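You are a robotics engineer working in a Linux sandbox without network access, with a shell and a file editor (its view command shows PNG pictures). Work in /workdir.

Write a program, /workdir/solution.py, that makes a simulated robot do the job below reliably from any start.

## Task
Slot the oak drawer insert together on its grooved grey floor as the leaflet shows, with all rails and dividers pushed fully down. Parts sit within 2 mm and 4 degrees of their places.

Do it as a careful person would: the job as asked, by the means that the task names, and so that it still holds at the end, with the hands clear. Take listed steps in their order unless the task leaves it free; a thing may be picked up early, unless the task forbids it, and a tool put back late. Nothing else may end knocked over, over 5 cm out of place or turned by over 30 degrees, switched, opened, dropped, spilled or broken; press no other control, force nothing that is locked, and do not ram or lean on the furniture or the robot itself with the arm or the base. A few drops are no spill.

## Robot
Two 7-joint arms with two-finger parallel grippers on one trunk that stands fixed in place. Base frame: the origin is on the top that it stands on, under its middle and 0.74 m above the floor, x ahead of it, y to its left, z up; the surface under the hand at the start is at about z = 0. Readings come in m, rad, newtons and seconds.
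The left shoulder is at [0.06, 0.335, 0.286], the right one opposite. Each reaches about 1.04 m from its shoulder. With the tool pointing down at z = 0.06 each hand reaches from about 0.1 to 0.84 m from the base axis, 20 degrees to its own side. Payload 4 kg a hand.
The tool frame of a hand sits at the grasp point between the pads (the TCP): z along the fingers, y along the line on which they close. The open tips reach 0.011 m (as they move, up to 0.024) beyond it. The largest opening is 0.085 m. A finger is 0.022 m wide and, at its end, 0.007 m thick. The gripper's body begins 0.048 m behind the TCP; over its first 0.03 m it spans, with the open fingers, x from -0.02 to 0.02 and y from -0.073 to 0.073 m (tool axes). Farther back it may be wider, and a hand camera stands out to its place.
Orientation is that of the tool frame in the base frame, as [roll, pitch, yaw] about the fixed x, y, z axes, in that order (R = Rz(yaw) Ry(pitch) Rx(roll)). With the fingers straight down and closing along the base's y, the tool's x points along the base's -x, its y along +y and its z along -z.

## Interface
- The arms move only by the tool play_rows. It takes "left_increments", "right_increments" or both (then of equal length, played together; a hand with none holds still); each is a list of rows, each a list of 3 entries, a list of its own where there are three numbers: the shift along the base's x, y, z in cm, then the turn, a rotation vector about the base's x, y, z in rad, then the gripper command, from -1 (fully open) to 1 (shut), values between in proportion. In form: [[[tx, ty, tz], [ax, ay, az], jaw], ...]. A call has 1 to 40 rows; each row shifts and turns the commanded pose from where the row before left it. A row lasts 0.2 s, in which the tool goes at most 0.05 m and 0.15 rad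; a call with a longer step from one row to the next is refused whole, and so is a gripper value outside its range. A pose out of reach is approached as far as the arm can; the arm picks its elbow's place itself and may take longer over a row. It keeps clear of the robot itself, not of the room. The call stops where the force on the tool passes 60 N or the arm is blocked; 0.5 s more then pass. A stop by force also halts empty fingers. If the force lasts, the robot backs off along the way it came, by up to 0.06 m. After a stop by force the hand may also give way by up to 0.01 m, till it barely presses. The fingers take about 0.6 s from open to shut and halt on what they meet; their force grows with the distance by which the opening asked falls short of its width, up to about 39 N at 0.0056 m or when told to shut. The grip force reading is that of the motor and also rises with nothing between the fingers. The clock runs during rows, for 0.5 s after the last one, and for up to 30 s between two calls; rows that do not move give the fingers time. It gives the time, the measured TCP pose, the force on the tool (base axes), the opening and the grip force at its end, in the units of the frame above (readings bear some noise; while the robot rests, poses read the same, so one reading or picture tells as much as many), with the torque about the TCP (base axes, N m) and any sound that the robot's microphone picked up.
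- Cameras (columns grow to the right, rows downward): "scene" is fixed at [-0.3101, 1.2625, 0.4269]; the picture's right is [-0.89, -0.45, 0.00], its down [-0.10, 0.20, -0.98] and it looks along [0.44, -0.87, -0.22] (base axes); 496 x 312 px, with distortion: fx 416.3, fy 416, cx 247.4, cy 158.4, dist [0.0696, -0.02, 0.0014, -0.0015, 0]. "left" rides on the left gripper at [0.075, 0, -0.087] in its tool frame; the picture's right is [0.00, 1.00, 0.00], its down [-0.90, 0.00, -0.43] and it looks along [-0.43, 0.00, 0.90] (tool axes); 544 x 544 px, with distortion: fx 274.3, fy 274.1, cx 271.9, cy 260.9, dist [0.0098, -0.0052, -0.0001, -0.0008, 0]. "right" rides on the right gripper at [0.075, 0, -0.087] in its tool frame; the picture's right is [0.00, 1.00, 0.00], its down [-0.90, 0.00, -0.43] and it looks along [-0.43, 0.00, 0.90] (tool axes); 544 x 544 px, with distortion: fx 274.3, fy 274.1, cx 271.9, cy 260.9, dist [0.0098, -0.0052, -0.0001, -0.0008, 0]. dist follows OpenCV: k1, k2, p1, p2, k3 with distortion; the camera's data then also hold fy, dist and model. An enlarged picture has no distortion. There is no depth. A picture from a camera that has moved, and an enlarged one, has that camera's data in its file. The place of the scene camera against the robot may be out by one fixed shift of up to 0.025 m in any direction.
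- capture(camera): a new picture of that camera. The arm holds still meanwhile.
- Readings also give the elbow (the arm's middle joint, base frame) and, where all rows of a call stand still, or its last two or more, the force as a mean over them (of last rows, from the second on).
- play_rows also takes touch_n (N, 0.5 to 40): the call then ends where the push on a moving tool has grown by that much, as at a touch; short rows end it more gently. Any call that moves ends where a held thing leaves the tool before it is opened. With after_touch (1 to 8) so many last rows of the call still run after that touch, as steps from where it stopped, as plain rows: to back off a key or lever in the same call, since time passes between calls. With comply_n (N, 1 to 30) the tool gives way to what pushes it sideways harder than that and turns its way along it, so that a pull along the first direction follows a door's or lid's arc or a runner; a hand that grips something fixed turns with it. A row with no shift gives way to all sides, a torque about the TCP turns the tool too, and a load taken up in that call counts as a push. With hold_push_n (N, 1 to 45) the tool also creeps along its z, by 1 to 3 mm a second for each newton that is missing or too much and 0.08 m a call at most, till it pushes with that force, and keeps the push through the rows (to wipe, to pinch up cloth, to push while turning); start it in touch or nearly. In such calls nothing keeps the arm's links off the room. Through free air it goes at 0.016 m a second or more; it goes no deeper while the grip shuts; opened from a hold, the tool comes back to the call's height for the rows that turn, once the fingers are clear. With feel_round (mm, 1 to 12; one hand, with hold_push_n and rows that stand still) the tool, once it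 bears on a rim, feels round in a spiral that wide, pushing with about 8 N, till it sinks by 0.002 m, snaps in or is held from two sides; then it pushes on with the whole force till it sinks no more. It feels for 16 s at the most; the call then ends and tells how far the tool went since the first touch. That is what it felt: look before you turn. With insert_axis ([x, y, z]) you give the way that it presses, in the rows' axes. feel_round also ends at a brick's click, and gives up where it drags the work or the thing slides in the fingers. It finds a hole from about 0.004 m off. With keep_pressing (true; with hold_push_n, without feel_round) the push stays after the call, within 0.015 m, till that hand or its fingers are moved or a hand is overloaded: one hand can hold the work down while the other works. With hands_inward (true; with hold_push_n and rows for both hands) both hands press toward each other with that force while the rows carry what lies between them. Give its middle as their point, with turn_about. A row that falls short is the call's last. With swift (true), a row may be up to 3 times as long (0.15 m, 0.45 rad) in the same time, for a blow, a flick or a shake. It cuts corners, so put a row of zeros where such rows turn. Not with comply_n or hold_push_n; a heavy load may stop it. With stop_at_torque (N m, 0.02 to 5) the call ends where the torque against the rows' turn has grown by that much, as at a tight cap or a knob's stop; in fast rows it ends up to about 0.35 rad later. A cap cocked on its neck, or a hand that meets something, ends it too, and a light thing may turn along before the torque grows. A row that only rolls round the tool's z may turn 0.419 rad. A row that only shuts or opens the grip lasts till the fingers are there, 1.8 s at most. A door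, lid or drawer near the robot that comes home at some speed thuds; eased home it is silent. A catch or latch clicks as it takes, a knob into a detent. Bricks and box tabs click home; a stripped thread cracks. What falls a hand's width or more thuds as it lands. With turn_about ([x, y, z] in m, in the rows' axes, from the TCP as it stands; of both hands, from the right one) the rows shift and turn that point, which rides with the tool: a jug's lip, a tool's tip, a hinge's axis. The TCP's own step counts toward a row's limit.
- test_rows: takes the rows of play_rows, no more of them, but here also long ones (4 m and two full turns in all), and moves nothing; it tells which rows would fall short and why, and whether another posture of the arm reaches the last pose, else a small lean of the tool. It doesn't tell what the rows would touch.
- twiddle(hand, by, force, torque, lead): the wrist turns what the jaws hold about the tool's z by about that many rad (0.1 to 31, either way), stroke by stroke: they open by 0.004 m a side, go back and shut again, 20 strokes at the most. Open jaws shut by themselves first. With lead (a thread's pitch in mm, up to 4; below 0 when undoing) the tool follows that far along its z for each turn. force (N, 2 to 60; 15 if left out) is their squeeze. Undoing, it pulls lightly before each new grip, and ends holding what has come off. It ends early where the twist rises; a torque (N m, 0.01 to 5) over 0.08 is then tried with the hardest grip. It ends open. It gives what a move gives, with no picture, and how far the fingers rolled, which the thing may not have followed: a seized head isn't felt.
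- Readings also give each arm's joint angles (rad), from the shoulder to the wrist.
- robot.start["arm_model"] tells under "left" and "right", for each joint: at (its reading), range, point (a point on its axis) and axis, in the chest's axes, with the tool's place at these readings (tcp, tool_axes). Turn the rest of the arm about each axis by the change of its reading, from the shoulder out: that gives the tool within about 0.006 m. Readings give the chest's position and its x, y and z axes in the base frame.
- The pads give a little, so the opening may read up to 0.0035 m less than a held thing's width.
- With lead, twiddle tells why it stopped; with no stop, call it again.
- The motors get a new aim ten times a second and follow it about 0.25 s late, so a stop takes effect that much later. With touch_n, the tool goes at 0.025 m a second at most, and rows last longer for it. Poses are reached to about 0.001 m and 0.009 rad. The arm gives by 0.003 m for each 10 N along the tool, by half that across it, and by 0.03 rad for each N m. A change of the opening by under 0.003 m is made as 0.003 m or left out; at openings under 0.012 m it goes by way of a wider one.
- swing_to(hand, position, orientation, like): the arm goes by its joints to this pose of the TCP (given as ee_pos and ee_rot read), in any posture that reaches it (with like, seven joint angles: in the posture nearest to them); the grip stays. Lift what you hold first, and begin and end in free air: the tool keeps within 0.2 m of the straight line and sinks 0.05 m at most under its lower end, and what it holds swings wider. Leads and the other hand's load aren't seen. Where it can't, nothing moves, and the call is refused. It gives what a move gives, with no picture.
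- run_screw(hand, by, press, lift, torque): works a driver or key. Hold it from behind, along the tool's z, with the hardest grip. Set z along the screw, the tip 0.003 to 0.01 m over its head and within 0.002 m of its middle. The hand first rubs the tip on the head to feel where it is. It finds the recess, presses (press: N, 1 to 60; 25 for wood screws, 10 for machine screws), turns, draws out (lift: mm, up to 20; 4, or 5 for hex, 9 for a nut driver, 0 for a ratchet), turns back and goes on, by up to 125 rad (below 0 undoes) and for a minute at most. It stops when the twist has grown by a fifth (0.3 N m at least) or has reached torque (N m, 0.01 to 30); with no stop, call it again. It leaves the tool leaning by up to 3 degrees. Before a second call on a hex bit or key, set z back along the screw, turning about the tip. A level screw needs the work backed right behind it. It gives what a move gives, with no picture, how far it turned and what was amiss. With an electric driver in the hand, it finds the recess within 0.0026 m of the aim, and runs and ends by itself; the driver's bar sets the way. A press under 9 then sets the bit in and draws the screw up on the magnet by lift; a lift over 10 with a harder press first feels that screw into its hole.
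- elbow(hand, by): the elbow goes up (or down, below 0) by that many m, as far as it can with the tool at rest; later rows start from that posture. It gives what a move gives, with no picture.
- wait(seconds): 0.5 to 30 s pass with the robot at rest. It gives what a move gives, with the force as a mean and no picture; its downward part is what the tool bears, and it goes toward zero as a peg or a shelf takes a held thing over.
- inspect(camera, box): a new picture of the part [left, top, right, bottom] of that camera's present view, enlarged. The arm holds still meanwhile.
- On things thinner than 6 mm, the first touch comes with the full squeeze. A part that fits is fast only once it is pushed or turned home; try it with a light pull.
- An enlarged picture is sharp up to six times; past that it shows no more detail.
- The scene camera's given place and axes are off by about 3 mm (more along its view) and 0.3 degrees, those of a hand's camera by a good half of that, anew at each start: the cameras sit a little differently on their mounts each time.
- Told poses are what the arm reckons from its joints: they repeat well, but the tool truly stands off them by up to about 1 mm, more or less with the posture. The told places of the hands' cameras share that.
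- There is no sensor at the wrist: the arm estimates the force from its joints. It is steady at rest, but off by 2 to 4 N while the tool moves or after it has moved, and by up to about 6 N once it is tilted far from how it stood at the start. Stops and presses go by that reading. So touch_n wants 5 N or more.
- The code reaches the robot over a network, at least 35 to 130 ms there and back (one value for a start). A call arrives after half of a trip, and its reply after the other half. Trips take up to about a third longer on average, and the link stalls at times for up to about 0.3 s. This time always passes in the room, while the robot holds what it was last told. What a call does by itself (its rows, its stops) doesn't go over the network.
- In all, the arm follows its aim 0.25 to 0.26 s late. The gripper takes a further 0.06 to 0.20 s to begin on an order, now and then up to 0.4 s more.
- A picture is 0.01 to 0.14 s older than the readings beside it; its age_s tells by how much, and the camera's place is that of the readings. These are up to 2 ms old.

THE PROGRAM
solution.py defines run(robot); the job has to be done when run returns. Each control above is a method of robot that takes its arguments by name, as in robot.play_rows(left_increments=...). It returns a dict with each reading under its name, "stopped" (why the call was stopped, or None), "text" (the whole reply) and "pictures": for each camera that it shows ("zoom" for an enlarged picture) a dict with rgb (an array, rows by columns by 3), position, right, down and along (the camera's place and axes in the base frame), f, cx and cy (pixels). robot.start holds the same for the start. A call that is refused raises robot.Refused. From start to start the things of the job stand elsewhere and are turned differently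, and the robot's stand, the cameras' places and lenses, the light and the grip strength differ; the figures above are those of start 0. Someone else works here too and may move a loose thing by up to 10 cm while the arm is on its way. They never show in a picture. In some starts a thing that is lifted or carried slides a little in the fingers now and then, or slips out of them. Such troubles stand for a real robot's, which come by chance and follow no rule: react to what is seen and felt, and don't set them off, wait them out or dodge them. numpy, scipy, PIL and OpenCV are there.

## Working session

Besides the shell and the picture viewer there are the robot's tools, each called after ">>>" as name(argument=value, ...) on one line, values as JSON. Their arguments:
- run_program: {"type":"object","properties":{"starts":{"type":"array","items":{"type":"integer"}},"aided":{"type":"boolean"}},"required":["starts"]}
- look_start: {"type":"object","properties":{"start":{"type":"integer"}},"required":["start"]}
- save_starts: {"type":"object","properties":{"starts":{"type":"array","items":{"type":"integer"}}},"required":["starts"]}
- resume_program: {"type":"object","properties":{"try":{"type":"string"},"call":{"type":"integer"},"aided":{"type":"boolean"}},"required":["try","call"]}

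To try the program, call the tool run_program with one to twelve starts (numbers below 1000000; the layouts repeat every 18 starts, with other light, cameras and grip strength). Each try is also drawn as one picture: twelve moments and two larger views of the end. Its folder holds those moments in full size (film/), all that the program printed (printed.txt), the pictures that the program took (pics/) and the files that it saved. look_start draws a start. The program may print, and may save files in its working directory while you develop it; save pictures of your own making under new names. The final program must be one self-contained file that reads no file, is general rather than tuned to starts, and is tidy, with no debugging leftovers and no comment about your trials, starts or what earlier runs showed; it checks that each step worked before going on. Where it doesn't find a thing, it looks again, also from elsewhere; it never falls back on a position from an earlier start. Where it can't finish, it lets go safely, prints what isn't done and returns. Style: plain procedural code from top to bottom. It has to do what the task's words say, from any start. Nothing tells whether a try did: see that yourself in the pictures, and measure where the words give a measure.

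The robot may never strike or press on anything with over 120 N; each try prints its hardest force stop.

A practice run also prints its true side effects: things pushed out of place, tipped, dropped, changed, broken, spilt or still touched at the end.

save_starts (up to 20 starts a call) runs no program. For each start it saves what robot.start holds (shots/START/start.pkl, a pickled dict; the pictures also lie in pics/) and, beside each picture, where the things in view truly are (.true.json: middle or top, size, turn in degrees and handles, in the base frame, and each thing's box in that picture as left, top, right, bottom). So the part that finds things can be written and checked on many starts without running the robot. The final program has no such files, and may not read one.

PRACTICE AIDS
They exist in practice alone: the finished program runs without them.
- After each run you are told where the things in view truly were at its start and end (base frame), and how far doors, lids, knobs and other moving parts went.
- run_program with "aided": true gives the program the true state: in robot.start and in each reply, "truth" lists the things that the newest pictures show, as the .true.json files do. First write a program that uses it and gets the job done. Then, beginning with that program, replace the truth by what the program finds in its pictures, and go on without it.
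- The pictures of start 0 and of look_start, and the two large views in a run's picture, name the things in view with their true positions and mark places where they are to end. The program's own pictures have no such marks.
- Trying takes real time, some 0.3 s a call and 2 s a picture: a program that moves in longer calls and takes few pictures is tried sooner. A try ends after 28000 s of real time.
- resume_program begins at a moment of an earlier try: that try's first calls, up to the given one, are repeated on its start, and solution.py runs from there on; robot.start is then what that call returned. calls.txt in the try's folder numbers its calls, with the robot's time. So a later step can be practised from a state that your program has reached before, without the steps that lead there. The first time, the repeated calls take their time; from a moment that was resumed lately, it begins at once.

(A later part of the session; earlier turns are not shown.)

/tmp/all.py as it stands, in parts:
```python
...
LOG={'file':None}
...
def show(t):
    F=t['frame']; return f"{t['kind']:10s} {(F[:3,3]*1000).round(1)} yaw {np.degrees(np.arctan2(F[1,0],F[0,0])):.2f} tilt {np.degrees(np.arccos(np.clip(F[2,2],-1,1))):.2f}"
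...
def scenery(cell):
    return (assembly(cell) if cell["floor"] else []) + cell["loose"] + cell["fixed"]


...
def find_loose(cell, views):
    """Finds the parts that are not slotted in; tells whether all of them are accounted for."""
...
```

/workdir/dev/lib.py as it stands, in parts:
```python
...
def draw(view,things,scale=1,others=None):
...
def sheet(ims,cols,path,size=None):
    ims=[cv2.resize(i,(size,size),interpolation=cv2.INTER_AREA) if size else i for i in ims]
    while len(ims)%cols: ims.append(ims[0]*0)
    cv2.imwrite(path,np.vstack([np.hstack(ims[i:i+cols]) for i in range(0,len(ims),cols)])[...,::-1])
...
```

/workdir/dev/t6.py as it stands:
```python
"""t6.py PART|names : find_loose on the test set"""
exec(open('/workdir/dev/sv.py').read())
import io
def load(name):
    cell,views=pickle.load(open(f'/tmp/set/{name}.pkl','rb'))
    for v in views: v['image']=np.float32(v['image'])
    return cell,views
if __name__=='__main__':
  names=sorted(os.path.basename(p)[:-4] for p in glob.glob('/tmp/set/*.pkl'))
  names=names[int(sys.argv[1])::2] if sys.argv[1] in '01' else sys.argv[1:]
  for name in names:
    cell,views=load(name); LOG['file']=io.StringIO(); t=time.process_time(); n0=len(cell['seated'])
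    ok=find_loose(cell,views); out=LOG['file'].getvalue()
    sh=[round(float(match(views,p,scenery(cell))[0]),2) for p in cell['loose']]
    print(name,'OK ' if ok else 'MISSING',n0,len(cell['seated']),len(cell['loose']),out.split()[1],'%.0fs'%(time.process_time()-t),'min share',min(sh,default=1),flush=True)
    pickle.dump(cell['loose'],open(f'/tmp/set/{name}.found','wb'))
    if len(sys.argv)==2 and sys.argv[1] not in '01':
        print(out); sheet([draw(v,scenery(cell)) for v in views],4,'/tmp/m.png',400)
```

View /tmp/m.png

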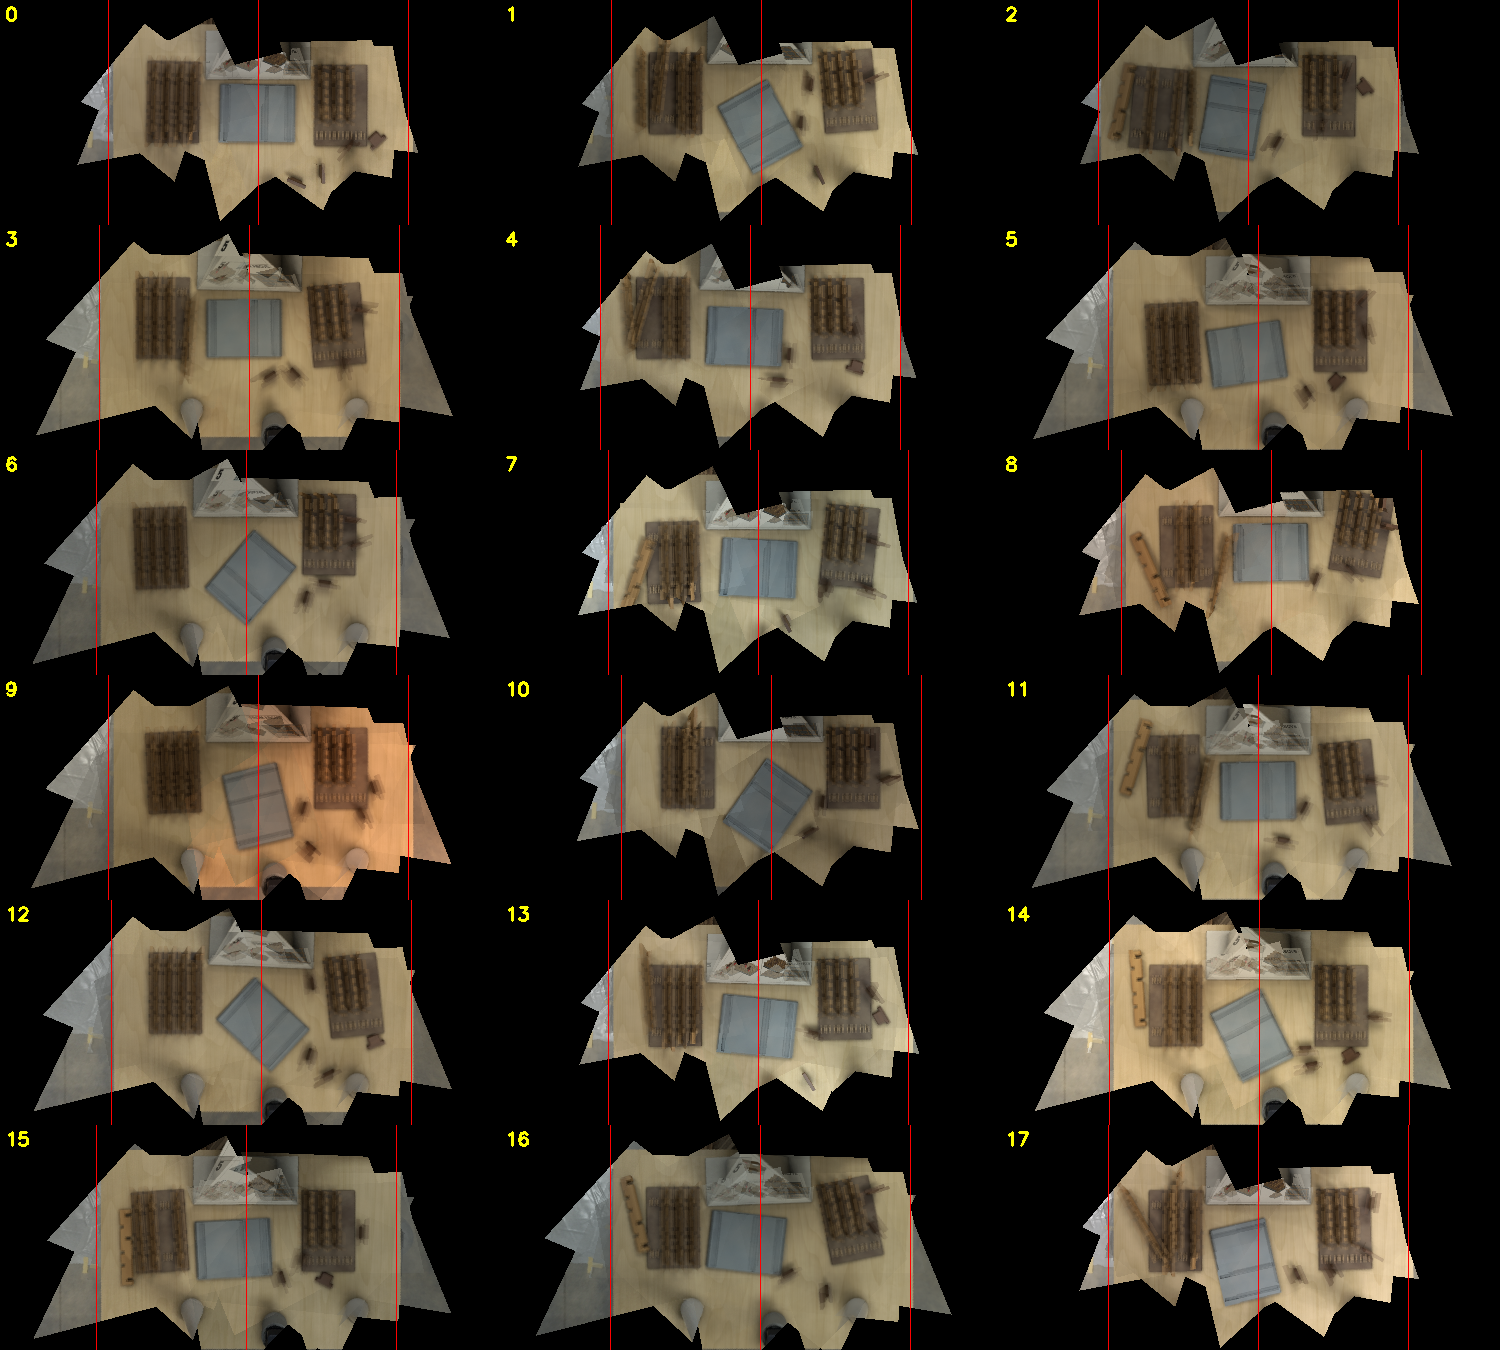

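```bash
cd /workdir && cat dev/ev.sh; bash dev/ev.sh 014_start44 170 | sed -n '/INJECTED/,$p' | tail -n +4 | head -50
```

```text
#!/bin/bash
# ev.sh folder [width]: events only, with the number of the last picture
awk '/\[picture/{n=$2} /^==|^!!|stopped|REFUSED|no stand|^tried|False$|attempt [1-9]/{print n": "$0}' runs/$1/log.txt | sed 's/np.float64//g; s/  */ /g; s/; the commanded pose.*//; s/ opening.*//; s/0000000000*[0-9]//' | cut -c1-${2:-150}
467: tried 180 [('d', 0.86, 1.26), ('d', 0.81, 1.06)]
473: == take left divider [ 317.2 -299. 31.9] yaw -134.51 tilt 0.12 cost 0.2 at [0. 0. 0.0265] way [ 0. 0. -1.] depth 0.02
478: stopped stopped in row 7 (left hand): the held thing left the tool
478: !! TROUBLE a divider slipped out of the fingers
509: tried 81 [('d', 0.88, 0.78), ('d', 0.87, 0.7), ('d', 0.61, 0.06)]
515: == unseat ['divider [484.2 112.2 50.1] yaw 89.33 tilt 3.26']
515: == take right divider [444.4 86.6 34.7] yaw 0.90 tilt 0.02 cost 0.0 at [0. 0. 0.0265] way [ 0. 0. -1.] depth 0.02
527: == aside right divider [190. 80. 22.5] yaw 0.00 tilt 0.00 0.36
527: stopped stopped in row 3 (right hand): the force on the tool changed by as much as was asked
527: == unseat ['divider [484.2 112.2 50.1] yaw 89.33 tilt 3.26']
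527: == unseat ['divider [484.2 112.2 50.1] yaw 89.33 tilt 3.26', 'long rail [475.5 17.1 34.7] yaw -89.10 tilt 0.02']
527: == take right cross rail [383.5 140.7 32.7] yaw 0.90 tilt 0.02 cost 4.0 at [0. 0. 0.0285] way [ 0. 0. -1.] depth 0.02
542: == aside right cross rail [190. 280. 24.5] yaw -90.00 tilt 0.00 0.26
542: !! TROUBLE the right hand did not get where it should
542: stopped stopped in row 1 (right hand): the arm was blocked
542: == aside right cross rail [190. 320. 24.5] yaw -90.00 tilt 0.00 0.09
542: !! TROUBLE the right hand did not get where it should
542: stopped stopped in row 1 (right hand): the arm was blocked (hand on something outside)
542: == aside right cross rail [190. 240. 24.5] yaw -90.00 tilt 0.00 0.11
542: !! TROUBLE the right hand did not get where it should
542: == aside right cross rail [190. 360. 24.5] yaw -90.00 tilt 0.00 0.35
542: stopped stopped (right hand): the arm was blocked (hand on something outside)
542: !! TROUBLE the right hand did not get where it should
542: == aside right cross rail [150. 200. 24.5] yaw 0.00 tilt 0.00 0.42
542: stopped stopped in row 3 (right hand): the force on the tool changed by as much as was asked
582: tried 51 [('l', 0.86, 2.78), ('l', 0.83, 2.56), ('l', 0.82, 2.46), ('l', 0.78, 1.67), ('c', 0.81, 1.5), ('d', 0.88, 0.81), ('d', 0.84, 0.59), ('d', 0.9, 0.54), ('d',
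582: == take right divider [346.5 101.4 18.3] yaw 22.77 tilt 90.50 cost 3.24 at [ 0. 0.0173 -0.007 ] way [ 0. -1. 0.] depth 0.0095
594: == aside right divider [190. 320. 6.] yaw -90.00 tilt 90.00 0.61
594: stopped stopped in row 3 (right hand): the force on the tool changed by as much as was asked
594: == take right cross rail [160.1 200.7 24.5] yaw 179.73 tilt 0.57 cost 0.25 at [0.0059 0. 0.0305] way [-0.2474 0. -0.9689] depth 0.02
610: == slot right ('cross rail', -125, 0) 0.05 0.026
632: == take right long rail [250.3 75.7 32.5] yaw -90.29 tilt 2.96 cost 0.03 at [0.007 0. 0.0265] way [ 0. 0. -1.] depth 0.02
635: !! TROUBLE a long rail is not where it was
660: tried 5 [('l', 0.85, 2.35), ('l', 0.88, 2.27), ('l', 0.84, 2.24), ('l', 0.86, 2.17), ('d', 0.9, 0.91), ('d', 0.92, 0.83), ('d', 0.87, 0.78), ('d', 0.87, 0.65)]
666: == take right long rail [290.3 273. 33.3] yaw 91.19 tilt 0.79 cost 0.03 at [0.007 0. 0.0265] way [ 0. 0. -1.] depth 0.02
678: == aside right long rail [150. 80. 22.5] yaw 90.00 tilt 0.00 0.24
678: stopped stopped in row 3 (right hand): the force on the tool changed by as much as was asked
678: == take left long rail [471.4 276.2 33. ] yaw 90.95 tilt 0.70 cost 0.03 at [0.007 0. 0.0265] way [ 0. 0. -1.] depth 0.02
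695: == aside left long rail [470. 520. 22.5] yaw 180.00 tilt 0.00 0.37
695: == take left long rail [411.1 275.2 33.1] yaw 90.96 tilt 0.66 cost 0.12 at [0.007 0. 0.0265] way [ 0. 0. -1.] depth 0.02
710: == aside left long rail [430. 600. 22.5] yaw 0.00 tilt 0.00 0.41
710: == take right long rail [350.6 274. 33.2] yaw 91.14 tilt 0.62 cost 0.19 at [0.007 0. 0.0265] way [ 0. 0. -1.] depth 0.02
727: == slot right ('long rail', 0, -30) 0.01 0.026
755: == take left long rail [429.6 600. 20.3] yaw -0.20 tilt 0.09 cost 0.03 at [0.007 0. 0.0265] way [ 0. 0. -1.] depth 0.02
762: !! TROUBLE a long rail is not where it was
788: tried 59 [('l', 0.8, 2.45), ('l', 0.82, 1.64), ('d', 0.91, 1.04), ('d', 0.88, 0.77), ('d', 0.93, 0.71), ('d', 0.87, 0.71)]
814: tried 124 [('l', 0.8, 4.72), ('l', 0.84, 3.61), ('d', 0.91, 2.27), ('d', 0.93, 1.72), ('d', 0.88, 1.59), ('d', 0.85, 1.31)]
820: == take left long rail [471.3 519.3 22.5] yaw 179.95 tilt 0.21 cost 0.08 at [0.007 0. 0.0265] way [ 0. 0. -1.] depth 0.02
830: == slot left ('long rail', 0, 30) 0.02 0.026
866: == take right long rail [150.5 80.1 22.5] yaw 90.01 tilt 0.21 cost 0.35 at [0.0129 0. 0.0285] way [-0.2474 0. -0.9689] depth 0.02
```

```bash
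cd /workdir && bash dev/ev.sh 014_start36 170 | tail -n 62
```

```text
1114: stopped stopped (right hand): the held thing left the tool
1114: !! TROUBLE a long rail slipped out of the fingers
1141: tried 208 [('l', 0.85, 3.24), ('c', 0.89, 2.38), ('c', 0.78, 1.69), ('l', 0.86, 1.6), ('l', 0.76, 1.14), ('d', 0.89, 0.79), ('d', 0.85, 0.74), ('d', 0.89, 0.65), ('
1167: tried 301 [('l', 0.84, 6.04), ('c', 0.87, 4.46), ('c', 0.77, 3.27), ('l', 0.86, 3.13), ('l', 0.78, 2.3), ('d', 0.88, 1.67), ('d', 0.86, 1.52), ('d', 0.89, 1.33), ('
1167: == take right divider [301.1 75.1 17.8] yaw 43.56 tilt 89.92 cost 3.24 at [ 0. -0.0173 -0.007 ] way [0. 1. 0.] depth 0.0095
1179: == aside right divider [150. 200. 6.] yaw -90.00 tilt 90.00 1.33
1179: == take left cross rail [329.3 -37.9 17.7] yaw 4.71 tilt 90.35 cost 3.35 at [ 0. -0.017 0. ] way [0. 1. 0.] depth 0.0095
1197: == aside left cross rail [510. 560. 6.] yaw 180.00 tilt 90.00 1.26
1197: stopped stopped (left hand): the held thing left the tool
1197: !! TROUBLE a cross rail slipped out of the fingers
1226: tried 161 [('l', 0.85, 3.09), ('c', 0.84, 1.99), ('l', 0.83, 1.73), ('l', 0.9, 1.64), ('c', 0.78, 1.63), ('d', 0.9, 1.05), ('d', 0.88, 0.81), ('d', 0.88, 0.8), ('d'
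1252: tried 301 [('l', 0.85, 6.4), ('c', 0.83, 3.75), ('l', 0.81, 3.54), ('c', 0.77, 3.3), ('l', 0.88, 3.29), ('d', 0.88, 2.07), ('d', 0.86, 1.66), ('d', 0.87, 1.52), ('d
1252: == take left long rail [ 324.1 -105.2 14. ] yaw -3.00 tilt 101.34 cost 3.13 at [0.007 0.0176 0. ] way [ 0. -1. 0.] depth 0.0095
1262: == aside left long rail [470. 560. 6.] yaw 0.00 tilt 90.00 1.26
1262: stopped stopped in row 3 (left hand): the held thing left the tool
1262: !! TROUBLE a long rail slipped out of the fingers
1293: tried 150 [('c', 0.84, 2.03), ('l', 0.85, 2.02), ('l', 0.82, 1.66), ('c', 0.76, 1.65), ('l', 0.87, 1.57), ('d', 0.89, 1.03), ('d', 0.88, 0.94), ('d', 0.87, 0.86)]
1320: tried 301 [('c', 0.84, 4.04), ('l', 0.85, 3.93), ('l', 0.82, 3.42), ('c', 0.79, 3.36), ('l', 0.88, 3.2), ('d', 0.88, 2.09), ('d', 0.88, 1.73), ('d', 0.87, 1.66), ('
1320: == take left cross rail [136.4 -79.9 24. ] yaw -110.02 tilt 0.30 cost 0.0 at [0. 0. 0.0285] way [ 0. 0. -1.] depth 0.02
1330: == slot left ('cross rail', 35, 0) 0.04 0.026
1344: == take left cross rail [444.3 405.5 21. ] yaw 137.89 tilt 92.29 cost 3.21 at [ 0. -0.017 0. ] way [0. 1. 0.] depth 0.0095
1356: == meeting [0.3999 0.3714 0.1729] [ 0.0001 -0.6966 -0.7174]
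1358: == take right cross rail [400.2 360.1 159.9] yaw 179.88 tilt 45.90 cost 0.67 at [-0.06 0. 0.0285] way [ 0. 0. -1.] depth 0.02
1364: == slot right ('cross rail', 125, 0) 0.0 0.026
1382: stopped stopped in row 1 (right hand): the force on the tool passed its limit at 94 N (the readings are from after the stop)
1382: attempt 1 height 23.7
1389: attempt 2 height 40.1
1396: attempt 3 height 42.4
1405: attempt 4 height 42.3
1414: attempt 5 height 42.0
1424: attempt 6 height 42.2
1434: attempt 7 height 42.2
1434: !! TROUBLE a cross rail does not go in
1434: stopped stopped in row 2 (right hand): the force on the tool changed by as much as was asked
1434: no stand right
1434: no stand right
1434: no stand right
1434: no stand right
1434: no stand right
1434: no stand right
1434: !! TROUBLE no free way for the right hand
1434: no stand right
1434: no stand right
1434: no stand right
1434: no stand right
1434: no stand right
1434: no stand right
1434: !! TROUBLE no free way for the right hand
1434: no stand right
1434: no stand right
1434: no stand right
1434: no stand right
1434: no stand right
1434: no stand right
1434: !! TROUBLE no free way for the right hand
1434: no stand right
1434: no stand right
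1434: no stand right
1434: no stand right
1434: no stand right
1434: no stand right
1434: !! TROUBLE no free way for the right hand
```

```bash
cd /workdir && grep -n "== slot right ('cross rail', 125" runs/014_start36/log.txt | tail -1; awk '/== slot right \(.cross rail., 125/{n=NR} {a[NR]=$0} END{for(i=n;i<n+42;i++)print a[i]}' runs/014_start36/log.txt | sed 's/  */ /g' | cut -c1-170; python3 - <<'E'
import pickle,numpy as np
d=pickle.load(open('/workdir/runs/014_start36/calls.pkl','rb'))
for i,(n,k,r) in list(enumerate(d['calls']))[1436:1452]:
    if isinstance(r,str): print(i+1,n,r[:100]); continue
    print(i+1,n,list(k)[:3],np.round(r.get('right_ee_pos',0),3),np.round(r.get('right_ee_rot',0),2),r.get('right_finger_gap'))
E
```

```text
1811:== slot right ('cross rail', 125, 0) 0.0 0.026000000000000002
== slot right ('cross rail', 125, 0) 0.0 0.026000000000000002
 travel right [ 0.3912 -0.0537 0.151 ] [0.0006 0.0036] [ 0. 0. 0. -0. -0. 0. 0.] 3005.1
 [picture 1372 right ]
 grip [-1.17 -0.62 -0.08] mm [ 0.1 -0.4 0.6] mrad [0.72 0.25]
 floor [-0.11 0.43 -0.31] mm [-2.6 3.3 -0.9] mrad 0.71 seat [0. 0. 0.] mm [0. 0. 0.] mrad
 [picture 1374 right ]
 slide? 0.58 [-0.57 0.24 21.46] mm [ -0.2 -350.1 -1.4] mrad [0.83 0.23]
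 grip [-0.57 0.24 21.46] mm [ -0.2 -350.1 -1.4] mrad [0.83 0.23]
 floor [0.35 0.46 0.3 ] mm [-1.9 -2. 0.1] mrad 0.88 seat [0. 0. 0.] mm [0. 0. 0.] mrad
 down [ 4.1 0.32 -13.19] mm [5.7 4.4 0.7] mrad 0 [ 2. -1.8 2.8]
 down [ 3.74 0.03 -11.84] mm [ 3.4 5.4 -1.2] mrad 1.6 [ 2.1 -2.7 5.6]
 down [ 3.75 -0.07 -11.83] mm [ 1.2 5.4 -1.2] mrad 4.6 [-0.1 -3.3 9.9]
 down [ 3.82 -0.16 -11.7 ] mm [0.5 7.4 0.7] mrad 7.5 [-2.5 -4.8 18.2]
 attempt 0 height 12.3
 [picture 1382 right ]
 slide? 0.54 [-1.07 0.14 20.72] mm [ 1.7 -350.3 0.7] mrad [0.82 0.22]
 grip [-1.07 0.14 20.72] mm [ 1.7 -350.3 0.7] mrad [0.82 0.22]
 floor [-0.15 -0.03 -0.42] mm [-0.2 -4. -2.2] mrad 0.88 seat [0. 0. 0.] mm [0. 0. 0.] mrad
 down [ 16.54 -0.93 -19.04] mm [ 4.9 -21.7 5. ] mrad 3.2 [ 0.1 -3.6 32.4]
 down [ 15.85 -0.77 -17. ] mm [ 7.3 -30.7 -0.5] mrad 4.2 [-1.5 2.8 1.3]
 stopped stopped in row 1 (right hand): the force on the tool passed its limit at 94 N (the readings are from after the stop); the commanded pose is now the measured one
 down [ 16.94 0.32 -16.73] mm [ -1.8 -12.7 1.8] mrad 7.7 [-1.5 -1. -1.9]
 attempt 1 height 23.7
 [picture 1389 right ]
 slide? 0.67 [ 0.51 -0.1 12.95] mm [ 0.4 -194.2 -0.8] mrad [0.86 0.23]
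 grip [ 0.51 -0.1 12.95] mm [ 0.4 -194.2 -0.8] mrad [0.86 0.23]
 floor [ 2.47 -3.44 1.09] mm [-6.1 -6. -4.3] mrad 0.61 seat [0. 0. 0.] mm [0. 0. 0.] mrad
 down [ 31.81 0.05 -25.68] mm [ 2. -14.9 2.8] mrad 2.6 [-1.4 -0.9 11.7]
 down [ 31.52 0.27 -25.09] mm [ 5.1 -22.9 5.4] mrad 5.0 [ 0.1 -1.6 17.7]
 down [ 31.43 0.18 -24.88] mm [ 5.7 -24.9 4.1] mrad 7.8 [ 0.1 -2.1 25.6]
 attempt 2 height 40.1
 [picture 1396 right ]
 grip [-0.43 -0.11 0.02] mm [-0.2 0.4 0.2] mrad [0.85 0.24]
 floor [-1.67 -0.25 -0.01] mm [ -1.1 1.9 -14.3] mrad 0.81 seat [0. 0. 0.] mm [0. 0. 0.] mrad
 down [ 34.31 0.36 -27.84] mm [-2.8 -3.5 0.9] mrad 0.2 [ 0. -1.8 0.8]
 down [ 33.72 -0.01 -26.82] mm [ -0.5 -15.5 -0.9] mrad 2.1 [ 0.8 -3.3 7.7]
 down [ 33.61 0.01 -26.48] mm [ 4.2 -19.5 1.1] mrad 4.8 [ 0.4 -2.1 15. ]
 down [ 33.38 -0.28 -26.13] mm [ 4.2 -24.5 1.1] mrad 7.4 [ 0.8 -2.5 25.5]
 down [ 33.5 -0.17 -25.98] mm [ 4.9 -24.5 3.1] mrad 10.4 [ 0.2 -3.2 33.7]
 attempt 3 height 42.4
 [picture 1405 right ]
 grip [ 0.17 -0.02 -0.03] mm [0.1 0.2 0.1] mrad [0.82 0.24]
1437 play_rows ['right_increments'] [ 0.37  -0.058  0.095] [-3.14 -0.89  0.06] 0.012
1438 play_rows ['right_increments'] [ 0.371 -0.058  0.095] [-3.14 -0.88  0.06] 0.012
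1439 play_rows ['right_increments'] [ 0.371 -0.057  0.095] [-3.14 -0.88  0.07] 0.012
1440 play_rows ['right_increments'] [ 0.371 -0.058  0.094] [-3.14 -0.87  0.06] 0.012
1441 play_rows ['right_increments'] [ 0.371 -0.057  0.094] [-3.14 -0.87  0.07] 0.012
1442 play_rows ['right_increments'] [ 0.37  -0.058  0.097] [ 3.14 -0.92  0.07] 0.012
1443 play_rows ['right_increments'] [ 0.369 -0.058  0.101] [ 3.13 -0.93  0.08] 0.012
1444 play_rows ['right_increments'] [ 0.37  -0.058  0.15 ] [ 3.13 -0.93  0.08] 0.012
1445 play_rows ['right_increments', 'touch_n'] [ 0.37  -0.058  0.099] [ 3.13 -0.93  0.08] 0.012
1446 play_rows ['right_increments'] [ 0.369 -0.058  0.099] [ 3.13 -0.93  0.08] 0.012
1447 play_rows ['right_increments'] [ 0.37  -0.058  0.1  ] [ 3.13 -0.93  0.08] 0.0199
1448 play_rows ['right_increments'] [ 0.313 -0.062  0.142] [ 3.13 -0.93  0.08] 0.0199
```

```bash
cd /workdir && bash dev/ev.sh 014_start39 150 | sed -n '/INJECTED/,$p' | head -40; cat > /tmp/v5.py <<'E'
exec(open('/workdir/dev/t6.py').read().split("if __name__")[0])
cell,views=load(sys.argv[1]); LOG['file']=io.StringIO(); find_loose(cell,views)
for p in cell['loose']: print(show(p))
for v in views: v.pop('maps',None)
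pickle.dump(cell,open('/tmp/cell.pkl','wb'))
sheet([draw(views[int(i)],cell['loose'],others=scenery(cell)) for i in sys.argv[2:]],3,'/tmp/m.png',500)
E
python3 /tmp/v5.py 014_start39_434 0 6 7
```

```text
218: == INJECTED DROP long rail [521.9 148.1 114. ] yaw -100.37 tilt 0.05
218: !! TROUBLE injected drop
247: tried 8 [('l', 0.85, 2.42), ('l', 0.78, 1.09), ('d', 0.92, 1.04), ('d', 0.86, 0.76), ('d', 0.88, 0.67), ('d', 0.88, 0.42)]
253: == take left long rail [348.7 346.6 31.7] yaw -4.71 tilt 0.25 cost 0.29 at [0.007 0. 0.0265] way [ 0. 0. -1.] depth 0.02
263: == slot left ('long rail', 0, 90) 0.01 0.026
291: == unseat ['long rail [527.2 147. 17.9] yaw -91.41 tilt 53.21']
291: == take right long rail [475.7 119.5 34.5] yaw -89.93 tilt 0.00 cost 0.03 at [0.007 0. 0.0265] way [ 0. 0. -1.] depth 0.02
305: == slot right ('long rail', 0, -90) 0.06 0.026
333: == unseat ['long rail [527.2 147. 17.9] yaw -91.41 tilt 53.21']
333: == take left cross rail [386.3 -4.4 32.5] yaw 0.23 tilt 0.00 cost 4.0 at [0. 0. 0.0285] way [ 0. 0. -1.] depth 0.02
348: == slot left ('cross rail', 125, 0) 0.02 0.026
350: !! TROUBLE the floor has been moved
350: == aside left cross rail [390. -80. 24.5] yaw 0.00 tilt 0.00 0.48
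350: stopped stopped in row 3 (left hand): the force on the tool changed by as much as was asked
382: tried 5 [('l', 0.82, 2.28), ('l', 0.86, 2.17), ('l', 0.87, 1.73), ('l', 0.87, 1.6), ('c', 0.82, 1.39), ('d', 0.91, 0.87), ('d', 0.88, 0.86), ('d'
382: == take left long rail [297.3 40.4 50.2] yaw -89.39 tilt 10.77 cost 0.03 at [0.007 0. 0.0265] way [ 0. 0. -1.] depth 0.02
392: == aside left long rail [390. 600. 22.5] yaw 0.00 tilt 0.00 0.76
392: stopped stopped in row 3 (left hand): the force on the tool changed by as much as was asked
392: == take left long rail [417.2 41.6 49.9] yaw -89.22 tilt 10.91 cost 0.03 at [0.007 0. 0.0265] way [ 0. 0. -1.] depth 0.02
408: == aside left long rail [ 150. -160. 22.5] yaw 90.00 tilt 0.00 1.07
408: == take left long rail [357. 41.2 50. ] yaw -89.30 tilt 10.85 cost 0.03 at [0.007 0. 0.0265] way [ 0. 0. -1.] depth 0.02
423: == aside left long rail [350. 320. 22.5] yaw 180.00 tilt 0.00 2.37
423: stopped stopped in row 3 (left hand): the force on the tool changed by as much as was asked
423: == take right cross rail [388.6 -81.1 25.2] yaw -179.47 tilt 10.51 cost 0.13 at [0. 0. 0.0285] way [ 0. 0. -1.] depth 0.02
432: !! TROUBLE a cross rail is not where it was
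457: tried 1 [('l', 0.82, 2.34), ('l', 0.82, 2.33), ('c', 0.85, 2.15), ('l', 0.83, 1.87), ('l', 0.86, 1.58), ('d', 0.9, 0.86), ('d', 0.87, 0.82), ('d'
457: == take right cross rail [388.6 -73.4 24.8] yaw 1.93 tilt 0.28 cost 0.0 at [0. 0. 0.0285] way [ 0. 0. -1.] depth 0.02
468: == slot right ('cross rail', 125, 0) 0.02 0.026
490: == take left long rail [389.5 598.2 22.6] yaw -0.06 tilt 0.41 cost 0.03 at [0.007 0. 0.0265] way [ 0. 0. -1.] depth 0.02
502: == slot left ('long rail', 0, 30) 0.11 0.026
531: == take right long rail [350.1 318.9 22.8] yaw -179.69 tilt 0.11 cost 0.42 at [0.0129 0. 0.0285] way [-0.2474 0. -0.9689] depth 0.02
545: == slot right ('long rail', 0, -30) 0.12 0.026
582: == take left long rail [ 150.1 -159.8 22.9] yaw 90.04 tilt 0.02 cost 0.81 at [0.0129 0. 0.0285] way [-0.2474 0. -0.9689] depth 0.02
595: == slot left ('long rail', 0, 90) 0.08 0.026
624: == unseat ['long rail [527.4 147.3 17.7] yaw -91.35 tilt 53.45']
624: == take right long rail [477.6 116.6 34.5] yaw -89.77 tilt 0.00 cost 0.03 at [0.007 0. 0.0265] way [ 0. 0. -1.] depth 0.02
638: == slot right ('long rail', 0, -90) 0.02 0.026
666: == unseat ['long rail [527.4 147.3 17.7] yaw -91.35 tilt 53.45']
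666: == take left cross rail [385.6 -8.2 32.5] yaw 0.25 tilt 0.00 cost 4.25 at [0.0059 0. 0.0305] way [-0.2474 0. -0.9689] depth 0.02
681: == slot left ('cross rail', 125, 0) 0.18 0.026
cross rail [388.6 -73.6  24.8] yaw -178.08 tilt 0.29
long rail  [350.2 318.7  22.8] yaw -179.69 tilt 0.12
long rail  [ 150.2 -160.    23. ] yaw 90.03 tilt 0.03
long rail  [389.6 597.9  22.6] yaw -0.06 tilt 0.40
long rail  [527.5 147.1  17.6] yaw -91.37 tilt 53.57
divider    [209.6 -85.4  23.2] yaw 44.26 tilt 0.15
divider    [199.9  15.   23.2] yaw 122.24 tilt 0.32
divider    [ 245.9 -276.8   32.1] yaw -168.82 tilt 0.26
divider    [ 454.1 -343.2   33. ] yaw 81.77 tilt 0.30
```

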